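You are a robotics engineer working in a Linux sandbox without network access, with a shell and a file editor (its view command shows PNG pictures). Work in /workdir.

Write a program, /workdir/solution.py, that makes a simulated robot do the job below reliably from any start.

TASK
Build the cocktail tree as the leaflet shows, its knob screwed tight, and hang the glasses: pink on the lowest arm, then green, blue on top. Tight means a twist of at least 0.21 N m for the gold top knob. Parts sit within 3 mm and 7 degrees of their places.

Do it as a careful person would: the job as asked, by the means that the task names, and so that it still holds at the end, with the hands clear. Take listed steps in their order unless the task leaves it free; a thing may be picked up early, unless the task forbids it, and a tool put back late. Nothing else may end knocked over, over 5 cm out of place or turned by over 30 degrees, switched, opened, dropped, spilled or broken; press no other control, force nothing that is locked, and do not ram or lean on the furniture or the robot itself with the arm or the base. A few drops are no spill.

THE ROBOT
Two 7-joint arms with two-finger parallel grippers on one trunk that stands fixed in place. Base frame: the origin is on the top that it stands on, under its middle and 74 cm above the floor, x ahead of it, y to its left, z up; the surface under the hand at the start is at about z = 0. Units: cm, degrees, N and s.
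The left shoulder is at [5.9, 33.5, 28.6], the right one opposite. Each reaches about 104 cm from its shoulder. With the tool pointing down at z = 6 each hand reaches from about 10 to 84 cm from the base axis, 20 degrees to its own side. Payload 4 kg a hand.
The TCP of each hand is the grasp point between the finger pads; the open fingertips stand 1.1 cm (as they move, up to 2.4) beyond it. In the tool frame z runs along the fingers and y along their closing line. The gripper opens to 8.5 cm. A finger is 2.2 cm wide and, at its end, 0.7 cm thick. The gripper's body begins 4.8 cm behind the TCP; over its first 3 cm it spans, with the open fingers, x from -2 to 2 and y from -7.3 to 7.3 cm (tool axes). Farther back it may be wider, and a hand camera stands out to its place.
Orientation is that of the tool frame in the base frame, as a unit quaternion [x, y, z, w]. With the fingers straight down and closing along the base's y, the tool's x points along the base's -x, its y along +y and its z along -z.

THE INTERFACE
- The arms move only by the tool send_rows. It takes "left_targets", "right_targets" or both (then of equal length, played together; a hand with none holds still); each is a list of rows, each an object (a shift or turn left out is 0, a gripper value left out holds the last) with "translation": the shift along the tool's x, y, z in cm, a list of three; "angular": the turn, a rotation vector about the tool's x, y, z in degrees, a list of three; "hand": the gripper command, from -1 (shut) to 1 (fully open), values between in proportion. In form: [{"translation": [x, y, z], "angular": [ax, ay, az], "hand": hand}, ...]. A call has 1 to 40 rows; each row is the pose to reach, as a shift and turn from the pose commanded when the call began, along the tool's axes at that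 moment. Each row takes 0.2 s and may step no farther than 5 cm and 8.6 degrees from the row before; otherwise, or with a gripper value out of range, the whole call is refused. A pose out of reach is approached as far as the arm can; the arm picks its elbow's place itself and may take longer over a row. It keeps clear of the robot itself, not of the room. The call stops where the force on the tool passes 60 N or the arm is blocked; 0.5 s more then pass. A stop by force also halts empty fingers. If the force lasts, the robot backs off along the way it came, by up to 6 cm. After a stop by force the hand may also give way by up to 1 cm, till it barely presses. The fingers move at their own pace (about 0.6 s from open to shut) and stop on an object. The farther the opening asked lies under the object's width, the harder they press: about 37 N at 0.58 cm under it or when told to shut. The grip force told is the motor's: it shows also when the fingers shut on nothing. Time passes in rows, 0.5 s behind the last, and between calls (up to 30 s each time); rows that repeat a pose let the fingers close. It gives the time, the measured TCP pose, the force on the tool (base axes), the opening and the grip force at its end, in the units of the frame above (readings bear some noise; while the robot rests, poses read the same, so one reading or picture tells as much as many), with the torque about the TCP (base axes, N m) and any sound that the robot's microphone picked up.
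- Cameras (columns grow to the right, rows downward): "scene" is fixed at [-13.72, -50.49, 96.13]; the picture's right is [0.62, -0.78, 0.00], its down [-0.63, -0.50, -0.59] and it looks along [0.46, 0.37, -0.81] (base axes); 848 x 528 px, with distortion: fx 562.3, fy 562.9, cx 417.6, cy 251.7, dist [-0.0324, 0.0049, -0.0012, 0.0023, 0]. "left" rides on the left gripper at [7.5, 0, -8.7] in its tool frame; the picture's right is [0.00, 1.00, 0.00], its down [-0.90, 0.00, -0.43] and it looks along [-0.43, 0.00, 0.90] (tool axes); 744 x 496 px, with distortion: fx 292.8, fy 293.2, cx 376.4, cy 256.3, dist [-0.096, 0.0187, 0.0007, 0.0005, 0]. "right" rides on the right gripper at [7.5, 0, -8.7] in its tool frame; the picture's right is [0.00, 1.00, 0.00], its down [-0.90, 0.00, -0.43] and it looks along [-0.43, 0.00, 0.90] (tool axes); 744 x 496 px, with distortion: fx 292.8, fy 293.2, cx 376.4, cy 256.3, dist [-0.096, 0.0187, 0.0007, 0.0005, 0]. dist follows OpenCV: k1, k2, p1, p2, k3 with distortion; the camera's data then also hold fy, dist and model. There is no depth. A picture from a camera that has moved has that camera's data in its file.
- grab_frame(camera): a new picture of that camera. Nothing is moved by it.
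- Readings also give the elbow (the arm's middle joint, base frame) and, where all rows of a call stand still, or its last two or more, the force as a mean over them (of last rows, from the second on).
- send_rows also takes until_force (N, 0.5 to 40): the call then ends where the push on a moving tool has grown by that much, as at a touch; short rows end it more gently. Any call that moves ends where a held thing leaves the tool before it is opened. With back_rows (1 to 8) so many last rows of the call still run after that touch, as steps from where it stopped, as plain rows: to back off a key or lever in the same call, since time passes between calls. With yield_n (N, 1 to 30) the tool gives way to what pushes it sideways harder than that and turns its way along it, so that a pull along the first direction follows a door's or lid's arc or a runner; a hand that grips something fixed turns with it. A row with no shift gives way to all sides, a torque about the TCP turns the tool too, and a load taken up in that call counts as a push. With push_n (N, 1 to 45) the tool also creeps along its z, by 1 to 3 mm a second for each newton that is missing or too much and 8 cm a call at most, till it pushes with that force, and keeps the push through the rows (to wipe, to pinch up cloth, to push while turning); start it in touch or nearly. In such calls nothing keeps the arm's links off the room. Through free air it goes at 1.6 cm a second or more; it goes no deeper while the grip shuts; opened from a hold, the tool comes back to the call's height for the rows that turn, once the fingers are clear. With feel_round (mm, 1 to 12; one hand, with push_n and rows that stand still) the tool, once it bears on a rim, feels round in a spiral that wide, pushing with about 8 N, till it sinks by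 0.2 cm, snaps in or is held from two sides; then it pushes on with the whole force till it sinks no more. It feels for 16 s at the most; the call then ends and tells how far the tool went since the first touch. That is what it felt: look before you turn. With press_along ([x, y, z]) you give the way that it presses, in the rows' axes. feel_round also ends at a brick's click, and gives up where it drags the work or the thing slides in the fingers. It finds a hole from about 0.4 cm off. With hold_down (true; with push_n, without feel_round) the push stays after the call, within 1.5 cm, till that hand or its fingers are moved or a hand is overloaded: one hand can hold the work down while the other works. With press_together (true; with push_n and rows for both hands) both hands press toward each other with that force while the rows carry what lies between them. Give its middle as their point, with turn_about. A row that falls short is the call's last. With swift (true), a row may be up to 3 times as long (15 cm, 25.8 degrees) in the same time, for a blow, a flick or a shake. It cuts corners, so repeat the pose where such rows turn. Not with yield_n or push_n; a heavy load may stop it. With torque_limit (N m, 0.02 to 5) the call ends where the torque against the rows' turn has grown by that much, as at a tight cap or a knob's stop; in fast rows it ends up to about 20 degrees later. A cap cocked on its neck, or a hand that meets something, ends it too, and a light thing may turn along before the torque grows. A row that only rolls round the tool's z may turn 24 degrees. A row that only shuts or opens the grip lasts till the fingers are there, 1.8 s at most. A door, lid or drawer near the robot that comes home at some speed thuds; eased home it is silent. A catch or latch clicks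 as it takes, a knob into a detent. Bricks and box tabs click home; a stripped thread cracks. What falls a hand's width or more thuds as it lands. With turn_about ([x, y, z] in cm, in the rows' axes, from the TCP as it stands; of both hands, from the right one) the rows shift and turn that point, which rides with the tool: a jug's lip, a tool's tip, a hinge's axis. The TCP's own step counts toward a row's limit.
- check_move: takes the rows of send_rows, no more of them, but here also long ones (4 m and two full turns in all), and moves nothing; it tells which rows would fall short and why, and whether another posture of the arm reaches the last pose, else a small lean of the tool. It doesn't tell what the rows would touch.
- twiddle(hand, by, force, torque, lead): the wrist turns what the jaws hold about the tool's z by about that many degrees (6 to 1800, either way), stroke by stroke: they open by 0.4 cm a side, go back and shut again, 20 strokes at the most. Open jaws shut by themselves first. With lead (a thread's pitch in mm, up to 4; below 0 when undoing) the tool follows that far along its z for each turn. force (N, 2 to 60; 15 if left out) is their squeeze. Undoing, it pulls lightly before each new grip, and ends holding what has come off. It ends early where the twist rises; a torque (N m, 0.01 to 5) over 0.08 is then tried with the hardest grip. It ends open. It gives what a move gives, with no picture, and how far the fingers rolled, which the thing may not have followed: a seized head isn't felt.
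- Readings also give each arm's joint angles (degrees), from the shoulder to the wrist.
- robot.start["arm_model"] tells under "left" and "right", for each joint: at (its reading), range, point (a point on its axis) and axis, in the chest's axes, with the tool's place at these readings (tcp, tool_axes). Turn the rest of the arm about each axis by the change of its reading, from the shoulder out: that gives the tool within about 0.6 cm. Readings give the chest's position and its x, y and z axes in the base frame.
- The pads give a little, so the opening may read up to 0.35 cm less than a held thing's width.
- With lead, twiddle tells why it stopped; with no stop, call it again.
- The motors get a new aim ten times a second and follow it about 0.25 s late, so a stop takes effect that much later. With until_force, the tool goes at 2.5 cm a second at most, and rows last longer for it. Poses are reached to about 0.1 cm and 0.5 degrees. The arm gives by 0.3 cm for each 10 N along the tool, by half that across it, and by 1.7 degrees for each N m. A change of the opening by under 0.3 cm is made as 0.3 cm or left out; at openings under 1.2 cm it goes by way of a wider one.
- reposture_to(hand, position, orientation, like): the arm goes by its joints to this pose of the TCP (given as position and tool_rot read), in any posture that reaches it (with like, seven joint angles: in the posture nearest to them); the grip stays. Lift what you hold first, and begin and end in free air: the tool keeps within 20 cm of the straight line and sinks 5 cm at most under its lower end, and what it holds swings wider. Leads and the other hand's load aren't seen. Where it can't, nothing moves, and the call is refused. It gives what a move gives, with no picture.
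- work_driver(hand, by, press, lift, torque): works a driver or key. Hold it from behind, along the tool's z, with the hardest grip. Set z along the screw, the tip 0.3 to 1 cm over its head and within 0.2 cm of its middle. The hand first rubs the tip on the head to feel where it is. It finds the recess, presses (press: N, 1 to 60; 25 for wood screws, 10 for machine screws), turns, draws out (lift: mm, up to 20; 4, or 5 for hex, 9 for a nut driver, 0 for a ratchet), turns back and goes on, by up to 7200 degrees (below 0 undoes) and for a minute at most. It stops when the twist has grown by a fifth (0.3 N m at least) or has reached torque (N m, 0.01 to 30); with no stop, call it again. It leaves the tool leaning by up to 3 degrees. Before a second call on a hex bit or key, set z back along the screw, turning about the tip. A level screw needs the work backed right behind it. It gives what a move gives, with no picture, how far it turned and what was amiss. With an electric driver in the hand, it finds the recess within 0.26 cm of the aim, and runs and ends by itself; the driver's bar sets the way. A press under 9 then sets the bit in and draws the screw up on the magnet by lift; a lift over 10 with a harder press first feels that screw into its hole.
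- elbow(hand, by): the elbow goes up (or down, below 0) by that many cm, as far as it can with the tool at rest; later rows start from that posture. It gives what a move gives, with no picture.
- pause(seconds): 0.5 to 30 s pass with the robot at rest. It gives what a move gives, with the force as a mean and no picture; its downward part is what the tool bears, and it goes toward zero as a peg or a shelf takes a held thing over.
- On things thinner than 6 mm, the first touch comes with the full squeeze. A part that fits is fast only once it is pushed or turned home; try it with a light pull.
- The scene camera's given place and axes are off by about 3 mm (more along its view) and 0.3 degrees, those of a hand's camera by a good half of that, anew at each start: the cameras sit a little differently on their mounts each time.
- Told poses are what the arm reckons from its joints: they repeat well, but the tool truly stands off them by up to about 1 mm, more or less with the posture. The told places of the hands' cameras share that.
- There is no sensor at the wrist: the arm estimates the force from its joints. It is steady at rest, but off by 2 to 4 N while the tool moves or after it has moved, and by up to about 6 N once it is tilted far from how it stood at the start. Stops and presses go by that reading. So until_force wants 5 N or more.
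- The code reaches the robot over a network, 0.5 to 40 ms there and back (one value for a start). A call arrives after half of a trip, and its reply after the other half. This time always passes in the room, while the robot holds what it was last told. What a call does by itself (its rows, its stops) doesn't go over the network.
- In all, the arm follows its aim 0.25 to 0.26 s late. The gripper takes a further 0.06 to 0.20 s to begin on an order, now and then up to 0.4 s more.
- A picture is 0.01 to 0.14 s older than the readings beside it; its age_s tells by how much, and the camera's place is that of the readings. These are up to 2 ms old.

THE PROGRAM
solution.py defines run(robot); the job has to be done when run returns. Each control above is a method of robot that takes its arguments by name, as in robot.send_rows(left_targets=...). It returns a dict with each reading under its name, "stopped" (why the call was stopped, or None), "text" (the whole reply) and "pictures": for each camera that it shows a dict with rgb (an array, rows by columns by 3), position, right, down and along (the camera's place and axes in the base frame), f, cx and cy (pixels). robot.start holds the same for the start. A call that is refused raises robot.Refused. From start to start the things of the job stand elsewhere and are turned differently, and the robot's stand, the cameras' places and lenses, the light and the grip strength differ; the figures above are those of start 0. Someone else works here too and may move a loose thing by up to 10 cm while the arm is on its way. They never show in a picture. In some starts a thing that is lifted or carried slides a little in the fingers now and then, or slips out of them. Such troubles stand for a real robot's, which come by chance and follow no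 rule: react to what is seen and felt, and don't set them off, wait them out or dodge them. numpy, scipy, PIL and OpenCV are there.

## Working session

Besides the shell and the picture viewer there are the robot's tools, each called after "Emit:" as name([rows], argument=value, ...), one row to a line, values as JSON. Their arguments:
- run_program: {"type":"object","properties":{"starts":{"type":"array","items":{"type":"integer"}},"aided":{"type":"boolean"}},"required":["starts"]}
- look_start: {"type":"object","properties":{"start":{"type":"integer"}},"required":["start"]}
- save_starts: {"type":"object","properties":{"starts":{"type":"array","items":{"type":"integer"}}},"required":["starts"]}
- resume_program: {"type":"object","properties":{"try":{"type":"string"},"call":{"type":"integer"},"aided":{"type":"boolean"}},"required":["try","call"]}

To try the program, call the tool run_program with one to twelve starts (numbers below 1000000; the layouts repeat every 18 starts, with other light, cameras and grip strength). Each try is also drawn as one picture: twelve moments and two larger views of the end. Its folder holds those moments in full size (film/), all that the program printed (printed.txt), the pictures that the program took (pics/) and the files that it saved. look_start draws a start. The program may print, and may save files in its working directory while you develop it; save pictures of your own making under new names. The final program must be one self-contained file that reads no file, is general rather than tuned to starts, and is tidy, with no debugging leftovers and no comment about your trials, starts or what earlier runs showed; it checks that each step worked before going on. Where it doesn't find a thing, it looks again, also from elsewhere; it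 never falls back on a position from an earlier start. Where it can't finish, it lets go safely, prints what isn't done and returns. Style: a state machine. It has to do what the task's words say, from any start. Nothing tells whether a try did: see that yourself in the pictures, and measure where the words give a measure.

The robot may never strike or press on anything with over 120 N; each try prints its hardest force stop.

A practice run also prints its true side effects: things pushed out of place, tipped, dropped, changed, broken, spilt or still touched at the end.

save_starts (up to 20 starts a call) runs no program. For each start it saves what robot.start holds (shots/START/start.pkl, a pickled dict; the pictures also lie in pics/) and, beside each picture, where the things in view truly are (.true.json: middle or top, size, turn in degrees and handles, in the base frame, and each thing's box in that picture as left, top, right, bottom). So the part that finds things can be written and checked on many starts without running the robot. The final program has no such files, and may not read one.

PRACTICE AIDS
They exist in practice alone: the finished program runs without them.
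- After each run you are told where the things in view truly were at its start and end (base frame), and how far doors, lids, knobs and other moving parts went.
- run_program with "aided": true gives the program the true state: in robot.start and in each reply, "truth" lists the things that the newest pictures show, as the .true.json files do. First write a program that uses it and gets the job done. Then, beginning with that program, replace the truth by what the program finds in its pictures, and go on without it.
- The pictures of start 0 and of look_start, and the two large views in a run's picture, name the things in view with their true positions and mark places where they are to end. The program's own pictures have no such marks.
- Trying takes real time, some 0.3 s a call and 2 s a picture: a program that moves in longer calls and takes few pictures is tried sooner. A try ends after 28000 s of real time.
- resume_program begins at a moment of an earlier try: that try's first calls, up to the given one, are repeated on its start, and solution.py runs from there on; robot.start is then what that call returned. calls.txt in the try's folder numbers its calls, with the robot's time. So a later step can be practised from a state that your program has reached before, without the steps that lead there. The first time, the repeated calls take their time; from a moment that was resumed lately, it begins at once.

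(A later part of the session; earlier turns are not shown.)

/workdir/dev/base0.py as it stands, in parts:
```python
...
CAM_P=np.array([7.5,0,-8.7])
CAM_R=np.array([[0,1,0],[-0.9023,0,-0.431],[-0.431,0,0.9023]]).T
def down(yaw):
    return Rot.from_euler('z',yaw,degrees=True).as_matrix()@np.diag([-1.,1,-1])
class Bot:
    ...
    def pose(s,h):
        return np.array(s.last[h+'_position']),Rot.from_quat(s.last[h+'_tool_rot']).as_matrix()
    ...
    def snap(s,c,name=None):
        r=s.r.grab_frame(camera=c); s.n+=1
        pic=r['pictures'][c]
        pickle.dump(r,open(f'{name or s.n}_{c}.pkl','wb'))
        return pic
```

View /workdir/pics/l1.png

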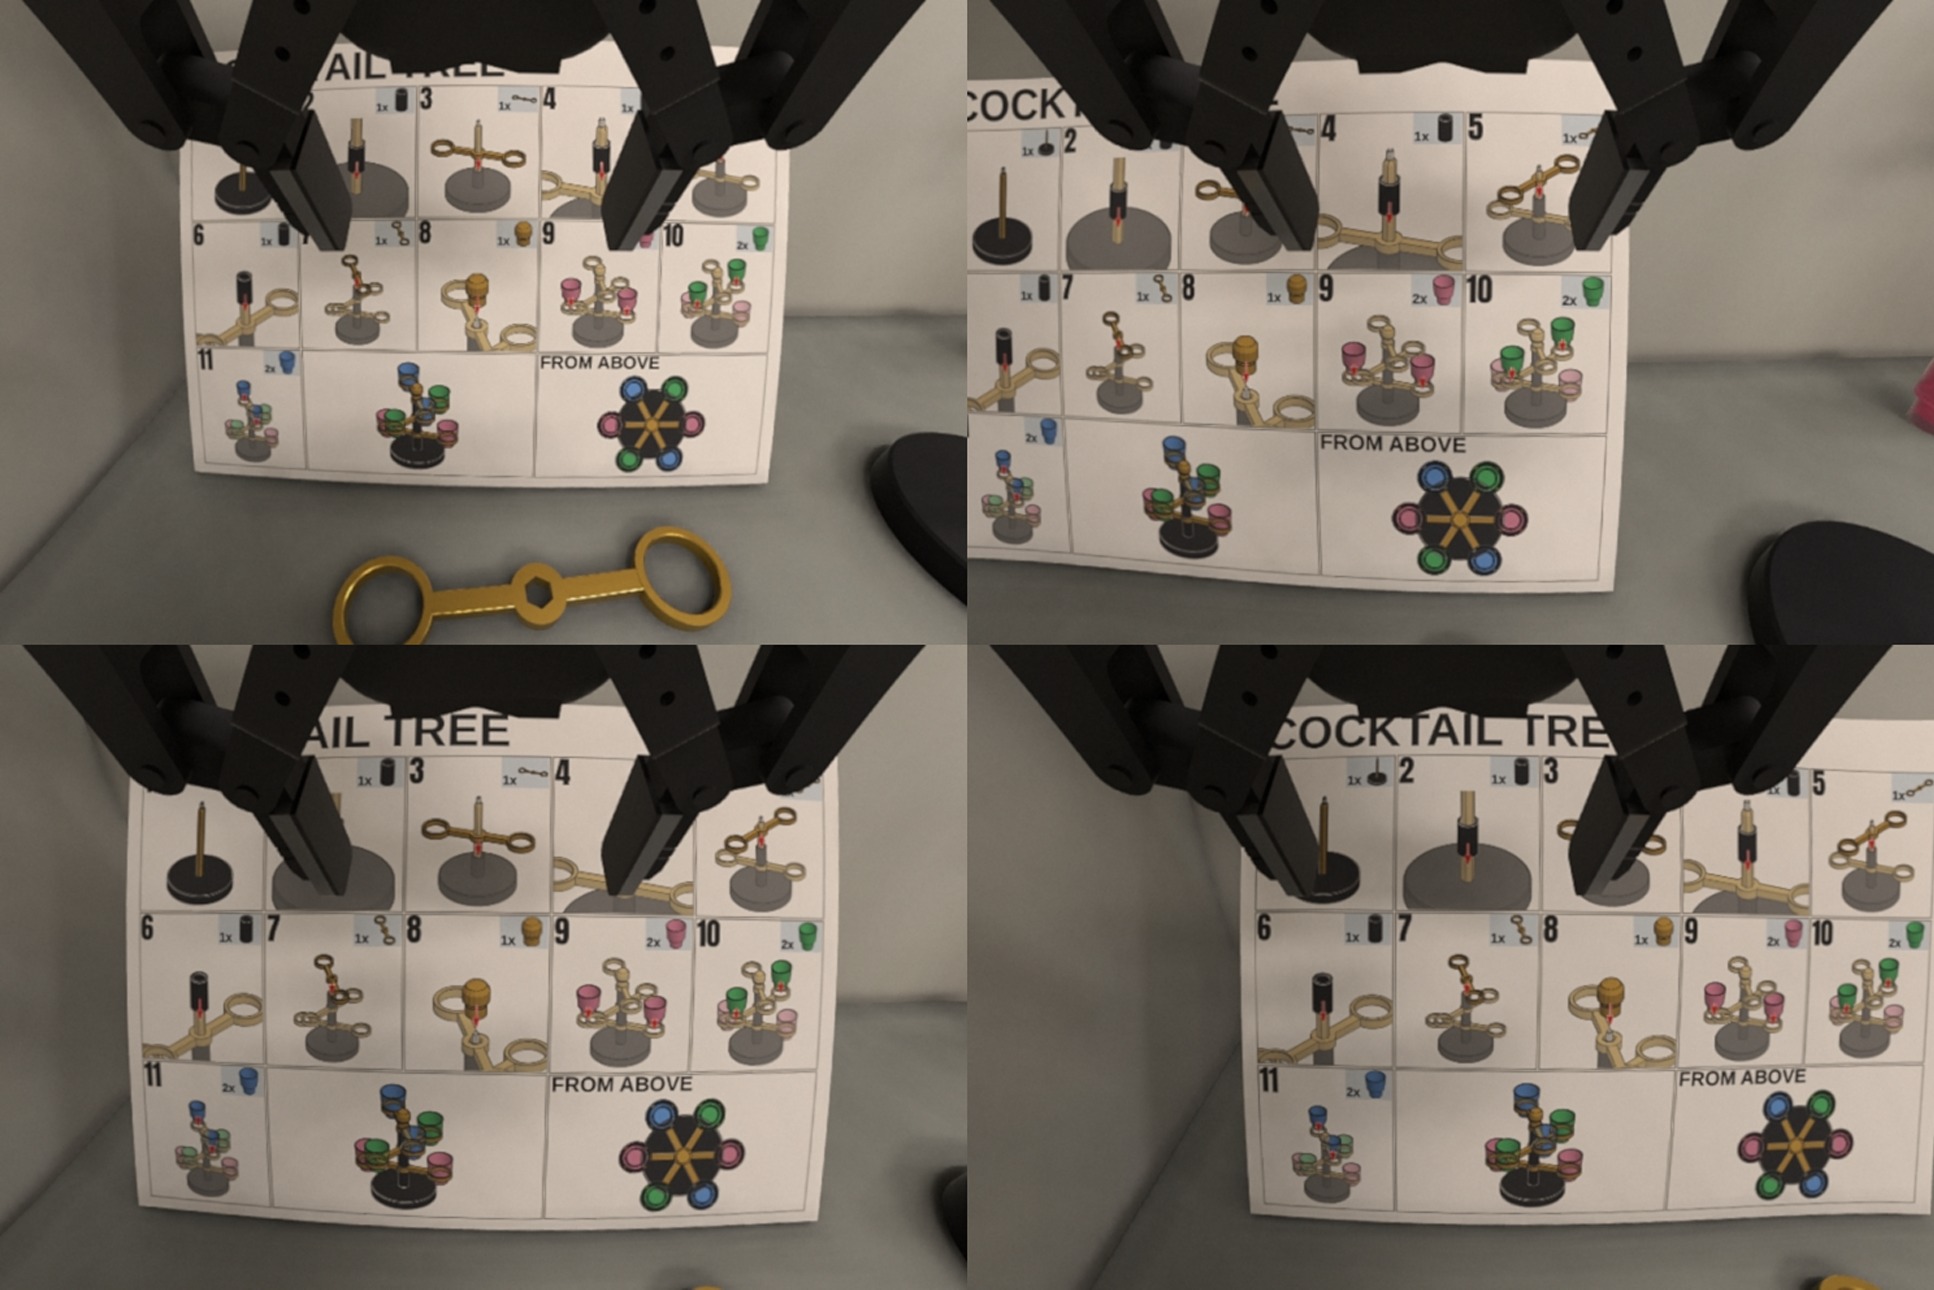

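View /workdir/pics/l2.png

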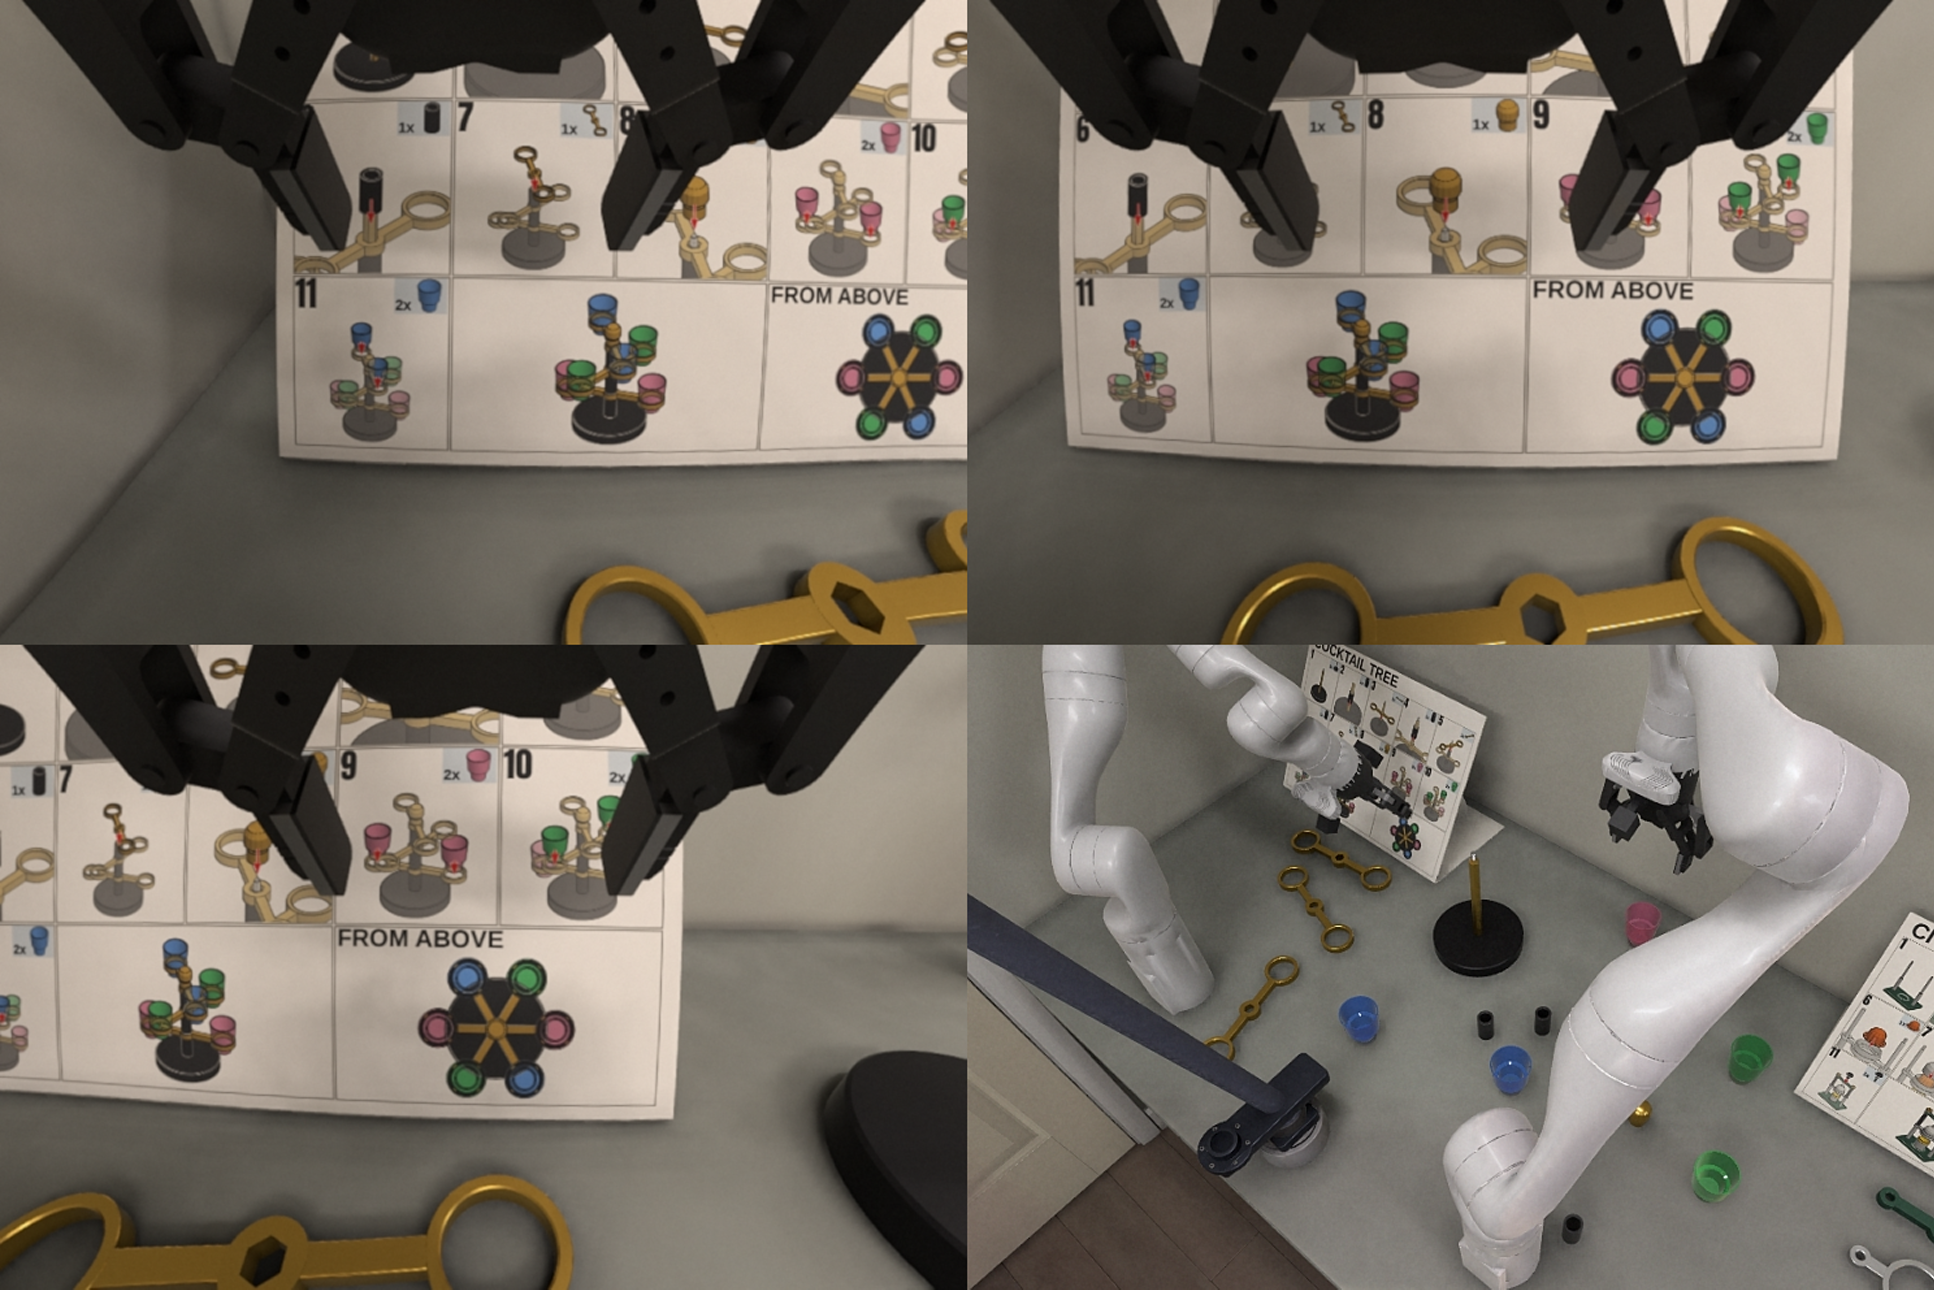

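```bash
cd /workdir; cat > dev/k0.py <<'E'
import pickle,numpy as np
from scipy.spatial.transform import Rotation as Rot
np.set_printoptions(precision=3,suppress=True,linewidth=150)
for s in (0,9):
  st=pickle.load(open(f'shots/{s}/start.pkl','rb'))
  for h in ('left','right'):
    m=st['arm_model'][h]
    R=np.eye(3);t=np.zeros(3)
    print(s,h)
    for i in range(7):
        a=np.array(m['axis'][i]);p=np.array(m['point'][i])
        print(R@a,R@p+t)
        Q=Rot.from_rotvec(a/np.linalg.norm(a)*np.radians(-m['at'][i])).as_matrix()
        t=t+R@(p-Q@p);R=R@Q
    print('tcp',R@np.array(m['tcp'])+t,(R@np.array(m['tool_axes']).T).T.round(2).tolist())
for s in range(18):
  st=pickle.load(open(f'shots/{s}/start.pkl','rb'))
  print(s,st['left_joint angles'],st['left_elbow'],st['right_joint angles'],st['right_elbow'],st['left_tool_rot'],[ (round(st['pictures'][c]['f']),st['pictures'][c]['rgb'].shape[:2],st['pictures'][c]['dist'][0]) for c in ('left','scene')])
E
python3 dev/k0.py
```

```text
0 left
[ 0.  0. -1.] [  6.    33.   -12.83]
[-0.  1.  0.] [ 6.002 33.538  0.   ]
[-0.  0.  1.] [ 5.999 34.173 21.039]
[-0.  1. -0.] [ 5.993 33.538 42.081]
[-0. -0.  1.] [ 5.996 32.902 62.931]
[-0.  1. -0.] [ 5.993 32.877 73.518]
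[-0.  0.  1.] [ 5.991 32.859 90.268]
tcp [  5.99   32.857 104.468] [[-1.0, -0.0, -0.0], [0.0, -1.0, 0.0], [-0.0, 0.0, 1.0]]
0 right
[0. 0. 1.] [  6.   -33.   -12.83]
[0. 1. 0.] [  6.    -33.542   0.   ]
[ 0. -0. -1.] [  5.997 -34.172  21.038]
[0. 1. 0.] [  5.99  -33.536  42.073]
[ 0.  0. -1.] [  5.983 -32.897  62.917]
[0. 1. 0.] [  5.98  -32.883  73.507]
[ 0.  0. -1.] [  5.972 -32.864  90.247]
tcp [  5.971 -32.864 104.457] [[-1.0, 0.0, -0.0], [-0.0, -1.0, -0.0], [-0.0, -0.0, 1.0]]
9 left
[ 0.  0. -1.] [  6.    33.   -12.83]
[-0.  1.  0.] [ 6.002 33.535  0.   ]
[-0. -0.  1.] [ 5.998 34.176 21.04 ]
[-0.  1. -0.] [ 5.995 33.536 42.074]
[-0.  0.  1.] [ 5.995 32.905 62.921]
[-0.  1.  0.] [ 5.995 32.876 73.513]
[-0. -0.  1.] [ 5.995 32.863 90.253]
tcp [  5.998  32.861 104.464] [[-1.0, -0.0, -0.0], [0.0, -1.0, -0.0], [-0.0, -0.0, 1.0]]
9 right
[0. 0. 1.] [  6.   -33.   -12.83]
[-0.  1.  0.] [  5.997 -33.54    0.   ]
[ 0.  0. -1.] [  5.995 -34.176  21.044]
[-0.  1.  0.] [  5.997 -33.539  42.086]
[ 0.  0. -1.] [  5.993 -32.898  62.925]
[0. 1. 0.] [  6.    -32.889  73.517]
[ 0.  0. -1.] [  5.989 -32.87   90.257]
tcp [  5.986 -32.872 104.467] [[-1.0, 0.0, -0.0], [-0.0, -1.0, -0.0], [-0.0, -0.0, 1.0]]
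0 [-9.9, 15.8, -38.1, 99.9, 10.5, 67.9, 148.8] [16.8, 35.6, 69.18] [-22.8, 32.3, -62.9, 81.1, 28.6, 83.7, 140.5] [25.9, -42.3, 64.5] [0.0, 1.0, 0.0, 0.0] [(293, (496, 744), np.float64(-0.096)), (562, (528, 848), np.float64(-0.0324))]
1 [-56.2, 5.0, 17.7, 93.9, -1.4, 81.4, -105.8] [7.7, 36.51, 70.5] [53.9, 24.8, 6.2, 70.0, -2.6, 85.3, 131.9] [16.9, -18.99, 66.71] [0.002, 1.0, -0.001, -0.001] [(293, (496, 744), np.float64(-0.096)), (358, (528, 848), np.float64(-0.0324))]
2 [-27.0, 23.0, 17.7, 82.7, -7.0, 75.5, -134.9] [20.5, 41.0, 67.21] [46.7, 21.6, 0.1, 81.0, -0.1, 77.4, 133.4] [17.02, -22.09, 67.7] [0.0, 1.0, -0.001, 0.0] [(293, (496, 744), np.float64(-0.096)), (609, (528, 848), np.float64(-0.0324))]
3 [23.6, 38.7, -17.9, 56.9, 11.1, 85.9, 141.4] [30.2, 23.1, 61.59] [38.0, 27.5, 76.1, 84.0, -26.7, 88.8, -143.0] [22.38, -21.5, 65.6] [0.0, 1.0, 0.0, 0.0] [(293, (496, 744), np.float64(-0.096)), (713, (528, 848), np.float64(-0.0324))]
4 [-6.4, 20.7, 35.2, 77.8, -11.8, 85.1, -139.2] [21.09, 35.27, 67.76] [50.8, 23.2, 3.5, 74.6, -1.4, 82.1, 132.6] [16.9, -20.38, 67.2] [0.0, 1.0, 0.0, 0.0] [(293, (496, 744), np.float64(-0.096)), (713, (528, 848), np.float64(-0.0324))]
5 [19.7, 12.9, 53.4, 96.6, -10.6, 75.8, -144.2] [15.6, 30.42, 69.5] [52.3, 25.8, 2.2, 67.3, -1.1, 86.9, 129.8] [17.71, -18.81, 66.5] [0.001, 1.0, 0.001, -0.001] [(293, (496, 744), np.float64(-0.096)), (686, (528, 848), np.float64(-0.0324))]
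6 [15.7, 24.9, -25.2, 82.3, 10.7, 75.2, 138.4] [22.9, 28.9, 66.89] [20.0, 30.4, 57.3, 78.5, -25.3, 84.4, -144.0] [26.79, -26.29, 64.6] [-0.001, 1.0, 0.0, 0.0] [(293, (496, 744), np.float64(-0.096)), (713, (528, 848), np.float64(-0.0324))]
7 [3.2, 13.8, 22.3, 84.4, -5.2, 82.8, -160.8] [16.31, 33.0, 69.41] [42.4, 16.9, -1.5, 79.2, 0.4, 83.8, 136.2] [15.4, -25.19, 68.8] [0.0, 1.0, 0.0, 0.0] [(293, (496, 744), np.float64(-0.096)), (713, (528, 848), np.float64(-0.0324))]
8 [18.3, 33.5, -42.5, 58.5, 22.0, 95.0, 126.3] [27.89, 26.49, 63.9] [38.2, 20.8, 63.0, 95.0, -19.1, 75.9, -151.9] [18.7, -24.09, 67.7] [-0.001, 1.0, -0.001, 0.0] [(293, (496, 744), np.float64(-0.096)), (585, (528, 848), np.float64(-0.0324))]
9 [20.5, 34.3, -41.0, 56.7, 21.9, 95.5, 125.9] [28.1, 25.51, 63.59] [1.4, 19.5, 40.1, 88.6, -12.7, 76.5, -140.0] [20.41, -33.33, 68.12] [-0.001, 1.0, 0.0, 0.001] [(293, (496, 744), np.float64(-0.096)), (713, (528, 848), np.float64(-0.0324))]
10 [27.6, 41.4, -16.0, 52.3, 10.5, 87.5, 139.8] [30.81, 20.71, 60.31] [21.9, 13.2, 48.8, 96.6, -10.2, 74.8, -151.2] [15.6, -29.9, 69.4] [0.0, 1.0, 0.0, 0.0] [(293, (496, 744), np.float64(-0.096)), (683, (528, 848), np.float64(-0.0324))]
11 [41.8, 22.8, -7.2, 84.3, 2.9, 73.0, 130.7] [18.5, 22.63, 67.39] [3.3, 12.5, 36.8, 97.8, -7.8, 72.3, -144.8] [15.49, -33.11, 69.62] [-0.001, 1.0, -0.001, 0.0] [(293, (496, 744), np.float64(-0.096)), (713, (528, 848), np.float64(-0.0324))]
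12 [-24.1, 22.4, 22.6, 79.5, -8.6, 79.8, -133.3] [20.59, 40.19, 67.4] [50.4, 25.6, -0.2, 72.7, 0.1, 81.6, 129.4] [18.02, -19.29, 66.49] [0.0, 1.0, 0.0, 0.0] [(293, (496, 744), np.float64(-0.096)), (701, (528, 848), np.float64(-0.0324))]
13 [12.2, 24.1, -28.8, 82.7, 11.6, 76.2, 138.4] [22.59, 30.1, 67.1] [-41.1, 32.5, -80.5, 84.9, 32.0, 89.2, 141.8] [22.01, -48.31, 64.4] [0.0, 1.0, 0.0, -0.001] [(293, (496, 744), np.float64(-0.096)), (713, (528, 848), np.float64(-0.0324))]
14 [-4.9, 8.7, -24.0, 101.5, 3.7, 70.7, 159.9] [12.01, 34.1, 70.21] [33.9, 15.4, -10.4, 84.0, 2.8, 80.8, 135.7] [15.51, -27.3, 69.2] [0.0, 1.0, 0.0, -0.001] [(293, (496, 744), np.float64(-0.096)), (595, (528, 848), np.float64(-0.0324))]
15 [13.4, 23.8, -26.4, 83.6, 10.6, 75.3, 139.3] [22.39, 29.7, 67.21] [-45.6, 36.7, -86.8, 90.5, 36.7, 87.7, 137.8] [22.5, -51.4, 62.71] [-0.001, 1.0, 0.0, -0.002] [(293, (496, 744), np.float64(-0.096)), (491, (528, 848), np.float64(-0.0324))]
16 [1.4, 24.4, -41.8, 84.3, 16.3, 77.5, 135.9] [22.99, 33.3, 67.1] [-37.3, 39.0, -80.9, 90.7, 38.7, 83.7, 133.9] [26.12, -49.62, 61.69] [0.0, 1.0, -0.001, 0.0] [(293, (496, 744), np.float64(-0.096)), (713, (528, 848), np.float64(-0.0324))]
17 [-34.3, 19.2, 7.0, 87.7, -2.4, 73.2, -138.4] [17.2, 41.31, 68.3] [54.2, 26.2, 5.1, 70.7, -2.3, 83.3, 130.6] [17.31, -18.2, 66.3] [0.0, 1.0, 0.0, 0.0] [(293, (496, 744), np.float64(-0.096)), (484, (528, 848), np.float64(-0.0324))]
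```

```bash
cd /workdir; cat >> dev/base0.py <<'E'

def rz(a):
    c,s=np.cos(a),np.sin(a); return np.array([[c,-s,0],[s,c,0],[0,0,1]])
def ry(a):
    c,s=np.cos(a),np.sin(a); return np.array([[c,0,s],[0,1,0],[-s,0,c]])
SG={'left':np.array([-1,1,1,1,1,1,1]),'right':np.array([1,1,-1,1,-1,1,-1])}
SH={'left':np.array([6,33,28.58]),'right':np.array([6,-33,28.58])}
def ik(h,p,R,psi=0):
    W=np.array(p)-30.95*R[:,2]; S=SH[h]; d=W-S; L=np.linalg.norm(d); u=d/L
    a=(42.08**2-31.43**2+L*L)/(2*L); r=np.sqrt(max(42.08**2-a*a,0))
    up=np.array([0,0,1.])-u*u[2]; up/=np.linalg.norm(up); sd=np.cross(up,u)
    E=S+a*u+r*(np.cos(np.radians(psi))*up+np.sin(np.radians(psi))*sd)
    e=(E-S)/42.08; f=(W-E)/31.43
    out=[]
    for sg in (1,-1):
        a1=np.arctan2(sg*e[1],sg*e[0]); a2=sg*np.arccos(e[2]); M=rz(a1)@ry(a2); g=M.T@f
        a3=np.arctan2(g[1],g[0]); a4=np.arccos(g[2]); M=M@rz(a3)@ry(a4); N=M.T@R@np.diag([-1,-1,1])
        a5=np.arctan2(N[1,2],N[0,2]); a6=np.arccos(N[2,2]); a7=np.arctan2(N[2,1],-N[2,0])
        out.append(np.degrees([a1,a2,a3,a4,a5,a6,a7])*SG[h])
    return min(out,key=lambda q:abs(q[2]))
def swivel(h,r):
    p=np.array(r[h+'_position']);R=Rot.from_quat(r[h+'_tool_rot']).as_matrix()
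    W=p-30.95*R[:,2]; S=SH[h]; d=W-S; u=d/np.linalg.norm(d)
    up=np.array([0,0,1.])-u*u[2]; up/=np.linalg.norm(up); sd=np.cross(up,u); e=np.array(r[h+'_elbow'])-S
    return round(float(np.degrees(np.arctan2(e@sd,e@up))),1)
def rep(b,h,p,R,psi=0):
    q=ik(h,p,R,psi)
    t0=b.last['time_s']
    try:
        b.last=b.r.reposture_to(hand=h,position=list(map(float,p)),orientation=list(map(float,Rot.from_matrix(R).as_quat())),like=list(map(float,q)))
        print('rep',h,np.round(p,1),'want',np.round(q),'got',b.last[h+'_joint angles'],'psi',swivel(h,b.last),b.last['stopped'],'err',np.round(b.pose(h)[0]-p,2),'dt',round(b.last['time_s']-t0,1))
    except b.r.Refused as e:
        print('rep refused',np.round(p,1),np.round(q),e)
def tilt(yaw,t):
    return down(yaw)@ry(np.radians(t))
E
cat dev/base0.py > solution.py; cat >> solution.py <<'E'
def run(robot):
    b=Bot(robot)
    h='right'
    def go(p,R=None,**k):
        b.go(h,p,R,**k); print('    psi',swivel(h,b.last))
    rep(b,h,[45,-25,30],down(0),0)
    print(b.last['text'])
    go([45,-25,30]); go([45,-25,20]); go([45,-25,30])
    rep(b,h,[45,-25,30],down(180),0)
    go([45,-25,30]); go([45,-25,20]); go([45,-25,30]); go([35,-5,32]); go([35,-45,32]); go([45,-25,30])
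    rep(b,h,[45,-25,30],down(180),30)
    go([45,-25,30]); go([45,-25,20]); go([45,-25,30]); go([35,-5,32]); go([35,-45,32]); go([45,-25,30])
    rep(b,h,[45,-25,30],down(180),0)
    go([45,-25,30],down(120)); go([45,-25,30],down(90)); go([45,-25,30],down(60));go([45,-25,30],down(30));go([45,-25,30],down(10));go([45,-25,30],down(90))
    go([45,-25,30],down(180))
    go([30,-25,30]);go([22,-25,30]); go([22,-25,20]);go([30,-25,20]); go([30,-25,40]); go([15,-10,40]); go([12,5,35]); go([10,15,30])
    for c in ('scene','right','left'): b.snap(c)
E
```

```text
(no output)
```

Emit:
run_program(starts=[0])

```text
start 0: the program ran to its end; ended at 72 s after 37 calls; force stops 0; side effects: none; picture: runs/003_start0/film.png
truly, at the start (base frame, cm): tree base middle [42.7, 1.9, 10.3], turned -1.0 degrees; short black spacer middle [35.6, -16.8, 2.3], turned -168.0 degrees; gold tree arm middle [9.5, 20.8, 0.6], turned 14.0 degrees; pink tasting glass middle [59.3, -19.0, 3.3], turned -126.0 degrees; pink tasting glass middle [34.6, -26.3, 3.3], turned 53.0 degrees; short black spacer middle [13.0, -38.5, 2.3], turned 26.0 degrees; gold tree arm middle [30.4, 28.7, 0.6], turned -106.0 degrees; green tasting glass middle [29.0, -49.3, 3.3], turned -100.0 degrees; green tasting glass middle [47.4, -44.5, 3.3], turned -173.0 degrees; short black spacer middle [29.6, -10.6, 2.3], turned -100.0 degrees; gold tree arm middle [41.3, 33.6, 0.6], turned -85.0 degrees; blue tasting glass middle [25.0, -19.1, 3.3], turned -158.0 degrees; blue tasting glass middle [17.8, 3.6, 3.3], turned -120.0 degrees; gold top knob middle [32.0, -36.4, 2.2], turned 70.0 degrees; leaflet middle [57.8, 36.9, 13.3], turned -91.0 degrees
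truly, at the end (base frame, cm): tree base middle [42.7, 1.9, 10.3], turned -1.0 degrees; short black spacer middle [35.6, -16.8, 2.3], turned -168.0 degrees; gold tree arm middle [9.5, 20.8, 0.6], turned 14.0 degrees; pink tasting glass middle [59.3, -19.0, 3.3], turned -126.0 degrees; pink tasting glass middle [34.6, -26.3, 3.3], turned 53.0 degrees; short black spacer middle [13.0, -38.5, 2.3], turned 26.0 degrees; gold tree arm middle [30.4, 28.7, 0.6], turned -106.0 degrees; green tasting glass middle [29.0, -49.3, 3.3], turned -100.0 degrees; green tasting glass middle [47.4, -44.5, 3.3], turned -173.0 degrees; short black spacer middle [29.6, -10.6, 2.3], turned -100.0 degrees; gold tree arm middle [41.3, 33.6, 0.6], turned -85.0 degrees; blue tasting glass middle [25.0, -19.1, 3.3], turned -158.0 degrees; blue tasting glass middle [17.8, 3.6, 3.3], turned -120.0 degrees; gold top knob middle [32.0, -36.4, 2.2], turned 70.0 degrees; leaflet middle [57.8, 36.9, 13.3], turned -91.0 degrees
-0.06 -0.12] 0.58 None [82.7, -27.3, 76.8, 104.3, 26.4, 83.3, -11.0] [0.3, 0.6, 0.4] t 38.7
    psi -39.9
go right [ 45. -25.  30.] err [-0.05  0.1  -0.12] 0.62 None [139.3, -26.4, 106.2, 94.3, 25.6, 79.2, -36.8] [1.6, -0.8, 0.6] t 40.6
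    psi -31.6
rep right [ 45 -25  30] want [ 12.  13.   0.  93.  -0.  74. -12.] got [12.7, 12.9, 1.6, 93.0, -0.2, 73.9, -11.3] psi -0.9 None err [-0.01 -0.06  0.  ] dt 6.4
go right [ 45. -25.  30.] err [-0.03  0.03 -0.02] 0.22 None [19.1, 13.1, 9.9, 93.0, -2.5, 74.3, -68.7] [1.5, -0.6, 1.5] t 49.1
    psi 1.5
go right [ 45. -25.  30.] err [ 0.02  0.02 -0.02] 0.16 None [22.5, 13.3, 14.2, 92.9, -3.4, 74.5, -97.8] [2.5, 1.3, 0.7] t 50.4
    psi 2.9
go right [ 45. -25.  30.] err [0.01 0.03 0.01] 0.1 None [25.9, 13.2, 18.5, 93.2, -4.4, 74.3, -126.9] [0.3, 0.1, 1.5] t 51.7
    psi 4.2
go right [ 45. -25.  30.] err [0.02 0.03 0.03] 0.31 None [29.4, 13.3, 22.8, 93.4, -5.3, 74.3, -155.5] [2.2, -0.1, 1.0] t 53.0
    psi 5.3
go right [ 45. -25.  30.] err [-0.01 -0.1   0.04] 0.26 None [31.4, 13.5, 25.9, 93.4, -6.4, 74.6, -174.4] [0.2, 0.8, 2.4] t 54.1
    psi 6.4
go right [ 45. -25.  30.] err [ 0.01  0.04 -0.05] 0.36 None [22.4, 13.1, 13.6, 93.2, -2.8, 74.1, -98.4] [1.5, 0.4, -1.0] t 56.9
    psi 2.8
go right [ 45. -25.  30.] err [ 0.   -0.01  0.03] 0.16 None [11.6, 13.2, 0.4, 92.7, -0.2, 74.1, -11.1] [-0.2, 0.1, -1.1] t 59.8
    psi -1.2
go right [ 30. -25.  30.] err [-0.07  0.08  0.01] 0.2 None [14.5, -6.3, -3.3, 113.8, -0.4, 72.6, -17.7] [2.4, -0.2, -1.6] t 61.4
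    psi -0.4
go right [ 22. -25.  30.] err [0.02 0.03 0.03] 0.2 None [15.8, -17.3, -6.9, 121.5, -2.2, 75.8, -21.8] [0.9, -0.6, 0.0] t 62.7
    psi 3.3
go right [ 22. -25.  20.] err [ 0.01 -0.03  0.01] 0.36 None [15.4, -9.3, -8.7, 136.7, -1.9, 52.9, -22.9] [1.2, 0.8, -1.0] t 63.8
    psi 1.3
go right [ 30. -25.  20.] err [ 0.04  0.04 -0.03] 0.11 None [12.9, 1.6, -5.2, 127.3, -0.1, 51.5, -18.2] [1.1, 1.3, 0.5] t 64.9
    psi -1.2
go right [ 30. -25.  40.] err [-0.04 -0.1   0.02] 0.46 None [12.3, -8.5, -4.5, 97.0, -0.7, 91.3, -16.9] [2.1, 0.6, -0.9] t 66.6
    psi 0.2
go right [ 15. -10.  40.] err [-0.12  0.09  0.09] 0.34 None [22.6, -10.7, -35.2, 96.5, -6.2, 92.4, -57.7] [4.0, -1.7, -0.8] t 68.7
    psi 11.7
go right [12.  5. 35.] err [0.04 0.01 0.03] 0.11 None [42.4, 15.9, -50.8, 86.1, 12.2, 84.0, -93.5] [1.8, 0.7, 1.1] t 70.4
    psi -17.7
go right [10. 15. 30.] err [0.   0.04 0.03] 0.0 None [58.9, 30.9, -45.3, 75.4, 21.5, 82.4, -102.9] [1.2, -0.4, 0.2] t 71.8
    psi -27.0
```

```bash
cd /workdir; cat $(ls -d runs/* | tail -1)/printed.txt | grep -v '^left_\|^chest' | tr '\n' '#' | sed 's/#    psi/ psi/g' | tr '#' '\n' | cut -c1-260
```

```text
rep right [ 45 -25  30] want [ 12.  13.   0.  93.  -0.  74. 168.] got [10.0, 13.2, -1.9, 92.7, 0.6, 74.2, 168.1] psi -1.9 None err [-0.03  0.    0.01] dt 3.4
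time_s: 3.4
right_position: [44.97, -25.0, 30.01]
right_tool_rot: [-0.001, 1.0, -0.001, 0.0]
right_force: [2.0, 0.0, -0.5]
right_wrist_torque: [0.1, 0.23, 0.01]
right_finger_gap: 8.52
right_finger_force: 0.0
right_joint angles: [10.0, 13.2, -1.9, 92.7, 0.6, 74.2, 168.1]
right_elbow: [15.5, -31.91, 69.6]
go right [ 45. -25.  30.] err [-0.02  0.01 -0.01] 0.11 None [10.0, 13.3, -1.9, 92.6, 0.6, 74.2, 168.1] [2.0, -0.1, -0.5] t 4.2 psi -1.9
go right [ 45. -25.  20.] err [ 0.07  0.   -0.01] 0.0 None [9.3, 19.2, -2.9, 104.5, 1.3, 56.5, 167.4] [2.7, -0.8, 1.5] t 5.4 psi -2.2
go right [ 45. -25.  30.] err [-0.06 -0.07  0.  ] 0.23 None [8.4, 13.2, -3.9, 92.8, 1.0, 74.0, 167.6] [0.5, -1.2, -1.6] t 6.5 psi -2.3
rep right [ 45 -25  30] want [ 12.  13.   0.  93.  -0.  74. -12.] got [13.0, 13.2, 1.9, 92.6, -0.4, 74.4, -10.7] psi -0.8 None err [0.   0.   0.03] dt 9.7
go right [ 45. -25.  30.] err [-0.01  0.02 -0.06] 0.0 None [13.0, 13.2, 1.9, 92.7, -0.4, 74.2, -10.7] [2.1, 1.4, 2.0] t 17.0 psi -0.8
go right [ 45. -25.  20.] err [ 0.   -0.06  0.02] 0.11 None [12.6, 19.0, 1.6, 104.6, -0.5, 56.7, -10.5] [2.0, 2.0, 0.7] t 18.1 psi -0.5
go right [ 45. -25.  30.] err [-0.08  0.01  0.07] 0.23 None [12.7, 13.0, 1.6, 92.8, -0.3, 74.2, -10.8] [1.9, 1.5, 0.2] t 19.2 psi -0.8
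go right [35. -5. 32.] err [ 0.17  0.14 -0.01] 0.23 None [36.9, 14.0, -9.2, 88.1, 2.4, 78.3, -46.0] [2.2, -0.7, 0.1] t 21.1 psi -4.2
go right [ 35. -45.  32.] err [-0.22 -0.08 -0.27] 0.66 None [-1.6, 0.6, 21.9, 104.1, -0.2, 75.4, 23.4] [1.2, 3.3, -0.3] t 24.2 psi -0.6
go right [ 45. -25.  30.] err [-0.07 -0.04  0.04] 0.23 None [17.1, 13.0, 7.2, 92.9, -1.6, 74.3, -9.8] [0.6, 0.8, 1.4] t 26.8 psi 0.8
rep right [ 45 -25  30] want [ 59.  24.  69.  93. -23.  79.  13.] got [59.2, 20.9, 66.8, 94.0, -19.4, 78.4, 10.0] psi 25.0 None err [-0.07  0.    0.04] dt 4.1
go right [ 45. -25.  30.] err [ 0.09 -0.03 -0.05] 0.0 None [58.9, 21.2, 66.6, 93.9, -19.6, 78.3, 10.2] [0.5, 1.4, 1.7] t 31.6 psi 25.2
go right [ 45. -25.  20.] err [ 0.    0.   -0.09] 0.28 None [54.5, 28.0, 62.0, 106.0, -27.7, 63.2, 17.8] [2.3, -0.2, 3.2] t 32.8 psi 28.1
go right [ 45. -25.  30.] err [0.   0.07 0.16] 0.36 None [59.7, 20.7, 67.2, 94.2, -19.7, 78.2, 10.2] [1.6, 1.1, -0.7] t 33.9 psi 25.1
go right [35. -5. 32.] err [-0.05  0.02 -0.08] 0.38 None [91.7, 21.0, 67.8, 90.6, -19.5, 81.7, -22.6] [2.3, -0.2, 0.6] t 35.8 psi 25.7
go right [ 35. -45.  32.] err [ 0.13 -0.06 -0.12] 0.58 None [82.7, -27.3, 76.8, 104.3, 26.4, 83.3, -11.0] [0.3, 0.6, 0.4] t 38.7 psi -39.9
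go right [ 45. -25.  30.] err [-0.05  0.1  -0.12] 0.62 None [139.3, -26.4, 106.2, 94.3, 25.6, 79.2, -36.8] [1.6, -0.8, 0.6] t 40.6 psi -31.6
rep right [ 45 -25  30] want [ 12.  13.   0.  93.  -0.  74. -12.] got [12.7, 12.9, 1.6, 93.0, -0.2, 73.9, -11.3] psi -0.9 None err [-0.01 -0.06  0.  ] dt 6.4
go right [ 45. -25.  30.] err [-0.03  0.03 -0.02] 0.22 None [19.1, 13.1, 9.9, 93.0, -2.5, 74.3, -68.7] [1.5, -0.6, 1.5] t 49.1 psi 1.5
go right [ 45. -25.  30.] err [ 0.02  0.02 -0.02] 0.16 None [22.5, 13.3, 14.2, 92.9, -3.4, 74.5, -97.8] [2.5, 1.3, 0.7] t 50.4 psi 2.9
go right [ 45. -25.  30.] err [0.01 0.03 0.01] 0.1 None [25.9, 13.2, 18.5, 93.2, -4.4, 74.3, -126.9] [0.3, 0.1, 1.5] t 51.7 psi 4.2
go right [ 45. -25.  30.] err [0.02 0.03 0.03] 0.31 None [29.4, 13.3, 22.8, 93.4, -5.3, 74.3, -155.5] [2.2, -0.1, 1.0] t 53.0 psi 5.3
go right [ 45. -25.  30.] err [-0.01 -0.1   0.04] 0.26 None [31.4, 13.5, 25.9, 93.4, -6.4, 74.6, -174.4] [0.2, 0.8, 2.4] t 54.1 psi 6.4
go right [ 45. -25.  30.] err [ 0.01  0.04 -0.05] 0.36 None [22.4, 13.1, 13.6, 93.2, -2.8, 74.1, -98.4] [1.5, 0.4, -1.0] t 56.9 psi 2.8
go right [ 45. -25.  30.] err [ 0.   -0.01  0.03] 0.16 None [11.6, 13.2, 0.4, 92.7, -0.2, 74.1, -11.1] [-0.2, 0.1, -1.1] t 59.8 psi -1.2
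go right [ 30. -25.  30.] err [-0.07  0.08  0.01] 0.2 None [14.5, -6.3, -3.3, 113.8, -0.4, 72.6, -17.7] [2.4, -0.2, -1.6] t 61.4 psi -0.4
go right [ 22. -25.  30.] err [0.02 0.03 0.03] 0.2 None [15.8, -17.3, -6.9, 121.5, -2.2, 75.8, -21.8] [0.9, -0.6, 0.0] t 62.7 psi 3.3
go right [ 22. -25.  20.] err [ 0.01 -0.03  0.01] 0.36 None [15.4, -9.3, -8.7, 136.7, -1.9, 52.9, -22.9] [1.2, 0.8, -1.0] t 63.8 psi 1.3
go right [ 30. -25.  20.] err [ 0.04  0.04 -0.03] 0.11 None [12.9, 1.6, -5.2, 127.3, -0.1, 51.5, -18.2] [1.1, 1.3, 0.5] t 64.9 psi -1.2
go right [ 30. -25.  40.] err [-0.04 -0.1   0.02] 0.46 None [12.3, -8.5, -4.5, 97.0, -0.7, 91.3, -16.9] [2.1, 0.6, -0.9] t 66.6 psi 0.2
go right [ 15. -10.  40.] err [-0.12  0.09  0.09] 0.34 None [22.6, -10.7, -35.2, 96.5, -6.2, 92.4, -57.7] [4.0, -1.7, -0.8] t 68.7 psi 11.7
go right [12.  5. 35.] err [0.04 0.01 0.03] 0.11 None [42.4, 15.9, -50.8, 86.1, 12.2, 84.0, -93.5] [1.8, 0.7, 1.1] t 70.4 psi -17.7
go right [10. 15. 30.] err [0.   0.04 0.03] 0.0 None [58.9, 30.9, -45.3, 75.4, 21.5, 82.4, -102.9] [1.2, -0.4, 0.2] t 71.8 psi -27.0
```

```bash
cd /workdir; cat dev/base0.py > solution.py; cat >> solution.py <<'E'
def at_cam(R,target,dist,u=0,v=0):
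    d=CAM_R@np.array([u,v,1.]); d/=np.linalg.norm(d)
    return np.array(target)-R@(CAM_P+dist*d)
def run(robot):
    b=Bot(robot)
    h='right'
    def look(name,R,tg,dist,v=0,repo=True,hi=0):
        p=at_cam(R,tg,dist,0,v)
        if repo: rep(b,h,[p[0],p[1],max(p[2]+8,30)],R,0)
        b.go(h,p,R); b.snap(h,name)
    b.go('left',[40,25,36])
    look('post_a',tilt(90,-45),[42.7,1.9,19.5],7,-0.15)
    look('post_b',tilt(60,-45),[42.7,1.9,19.5],7,-0.15,False)
    look('post_c',tilt(90,0),[42.7,1.9,19.5],9,-0.3,False)
    look('post_d',tilt(90,20),[42.7,1.9,19.5],15,-0.1,False)
    b.go(h,b.pose(h)[0]+[0,-15,0])
    look('post_e',tilt(90,-45),[42.7,1.9,8],20,-0.1,False)
    b.go(h,b.pose(h)[0]+[0,-5,12])
    look('sp_a',tilt(90,10),[29.6,-10.6,4.5],16,-0.25)
    b.go(h,b.pose(h)[0]+[0,0,15])
    look('kn_a',tilt(120,-30),[32,-36.4,2],14,-0.4)
    b.go(h,b.pose(h)[0]+[0,0,15])
    look('gl_a',tilt(120,-45),[47.4,-44.5,3.3],15,-0.4)
    b.go(h,b.pose(h)[0]+[0,0,15])
    rep(b,h,[35,-12,36],tilt(90,-64.5),0)
    h='left'
    look('arm_a',tilt(-16,20),[30.4,28.7,1.2],16,-0.1)
    b.go(h,b.pose(h)[0]+[0,0,20])
    for yaw in (180,270):
      rep(b,h,[35,14,33],down(yaw),0)
      for g in (1,0.5,-0.4):
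        b.go(h,[35,14,33],down(yaw),hand=g); print(b.last['left_finger_gap']); b.snap('right',f'grip{yaw}_{g}')
    b.snap('scene')
E
```

```text
(no output)
```

Emit:
run_program(starts=[0])

```text
start 0: the program ran to its end; ended at 97 s after 46 calls; force stops 0; side effects: none; picture: runs/004_start0/film.png
truly, at the start (base frame, cm): tree base middle [42.7, 1.9, 10.3], turned -1.0 degrees; short black spacer middle [35.6, -16.8, 2.3], turned -168.0 degrees; gold tree arm middle [9.5, 20.8, 0.6], turned 14.0 degrees; pink tasting glass middle [59.3, -19.0, 3.3], turned -126.0 degrees; pink tasting glass middle [34.6, -26.3, 3.3], turned 53.0 degrees; short black spacer middle [13.0, -38.5, 2.3], turned 26.0 degrees; gold tree arm middle [30.4, 28.7, 0.6], turned -106.0 degrees; green tasting glass middle [29.0, -49.3, 3.3], turned -100.0 degrees; green tasting glass middle [47.4, -44.5, 3.3], turned -173.0 degrees; short black spacer middle [29.6, -10.6, 2.3], turned -100.0 degrees; gold tree arm middle [41.3, 33.6, 0.6], turned -85.0 degrees; blue tasting glass middle [25.0, -19.1, 3.3], turned -158.0 degrees; blue tasting glass middle [17.8, 3.6, 3.3], turned -120.0 degrees; gold top knob middle [32.0, -36.4, 2.2], turned 70.0 degrees; leaflet middle [57.8, 36.9, 13.3], turned -91.0 degrees
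truly, at the end (base frame, cm): tree base middle [42.7, 1.9, 10.3], turned -1.0 degrees; gold tree arm middle [9.5, 20.8, 0.6], turned 14.0 degrees; pink tasting glass middle [34.6, -26.3, 3.3], turned 53.0 degrees; short black spacer middle [13.0, -38.5, 2.3], turned 26.0 degrees; gold tree arm middle [30.4, 28.7, 0.6], turned -106.0 degrees; green tasting glass middle [29.0, -49.3, 3.3], turned -100.0 degrees; green tasting glass middle [47.4, -44.5, 3.3], turned -173.0 degrees; short black spacer middle [29.6, -10.6, 2.3], turned -100.0 degrees; gold tree arm middle [41.3, 33.6, 0.6], turned -85.0 degrees; blue tasting glass middle [17.8, 3.6, 3.3], turned -120.0 degrees; gold top knob middle [32.0, -36.4, 2.2], turned 70.0 degrees; leaflet middle [57.8, 36.9, 13.3], turned -91.0 degrees
[-24.   9.   0. 106. -17.  90. -32.] got [-22.8, 9.1, 1.4, 106.0, -17.3, 89.9, -31.8] psi -0.9 None err [ 0.03 -0.01 -0.03] dt 6.5
go right [ 30.46 -33.74   9.86] err [-0.12  0.01  0.01] 0.24 None [-24.8, 30.5, -0.9, 123.5, -21.2, 53.1, -19.1] [3.2, 0.8, 0.2] t 44.1
go right [ 30.34 -33.73  24.87] err [ 0.03  0.04 -0.01] 0.66 None [-23.0, 12.6, 0.9, 112.2, -17.3, 80.5, -29.6] [2.6, 0.8, 0.1] t 45.6
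rep right [ 47.3 -44.3  30. ] want [-30.  45.  -0.  57. -23. 117. -33.] got [-30.0, 44.7, 0.4, 57.3, -23.3, 116.9, -32.9] psi -1.7 None err [ 0.    0.01 -0.03] dt 3.2
go right [ 47.31 -44.34  12.35] err [-0.02  0.03  0.05] 0.35 None [-29.7, 55.8, 1.0, 69.4, -21.3, 96.0, -23.6] [2.3, 1.5, 2.7] t 50.5
go right [ 47.29 -44.31  27.4 ] err [-0.02  0.04  0.04] 0.2 None [-29.8, 45.7, 0.8, 60.2, -22.9, 113.5, -31.0] [0.1, 1.6, 0.4] t 52.2
rep right [ 35 -12  36] want [-13.   9.  -0. 123. -62.  83. -47.] got [-14.6, 8.6, -1.2, 122.8, -61.9, 82.6, -47.4] psi -1.3 None err [-0.01  0.    0.02] dt 3.4
rep left [34.4 27.6 30. ] want [  12.   13.    0.   96.    1.   91. -176.] got [15.6, 13.4, 4.6, 95.9, 0.5, 90.7, -174.9] psi -0.1 None err [0.04 0.02 0.03] dt 17.6
go left [34.36 27.56  6.46] err [-0.1   0.06 -0.12] 0.31 None [27.6, 36.5, 21.8, 116.4, -12.5, 50.3, -161.7] [-0.7, 0.6, -0.8] t 75.2
go left [34.26 27.62 26.34] err [0.01 0.07 0.18] 0.36 None [33.4, 15.6, 27.4, 101.4, -3.5, 84.3, -168.8] [-0.5, -0.7, 0.4] t 76.9
rep left [35 14 33] want [ 33.   5.   0.  97.  -0.  78. -33.] got [32.1, 5.5, -1.1, 96.4, 0.2, 78.3, -33.5] psi 1.3 None err [-0.01  0.03  0.04] dt 7.5
go left [35. 14. 33.] err [ 0.05 -0.05 -0.02] 0.4 None [32.0, 5.3, -1.1, 96.7, 0.0, 77.8, -32.9] [1.0, 1.6, -0.4] t 85.1
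8.52
go left [35. 14. 33.] err [-0.01  0.   -0.02] 0.34 None [32.1, 5.5, -1.2, 96.5, 0.2, 78.2, -33.1] [1.2, 1.0, -0.8] t 86.4
6.44
go left [35. 14. 33.] err [-0.02  0.01 -0.02] 0.4 None [31.9, 5.2, -1.1, 96.9, 0.0, 77.7, -32.9] [1.6, 1.3, -0.3] t 87.6
2.52
rep left [35 14 33] want [  33.    5.    0.   97.   -0.   78. -123.] got [36.1, 5.2, 3.4, 96.9, -0.4, 77.9, -122.5] psi 0.8 None err [-0.04  0.   -0.01] dt 5.3
go left [35. 14. 33.] err [ 0.06 -0.05 -0.03] 0.44 None [36.1, 5.3, 3.4, 96.7, -0.4, 77.9, -122.9] [-1.4, 0.0, 0.0] t 94.1
8.52
go left [35. 14. 33.] err [-0.01  0.07  0.03] 0.49 None [36.1, 5.5, 3.4, 96.5, -0.2, 78.5, -122.4] [-0.5, 0.7, -1.1] t 95.3
6.4
go left [35. 14. 33.] err [ 0.02 -0.01  0.02] 0.5 None [36.3, 5.1, 3.3, 96.8, 0.1, 77.8, -122.9] [-0.7, 1.0, -0.8] t 96.6
2.6
```

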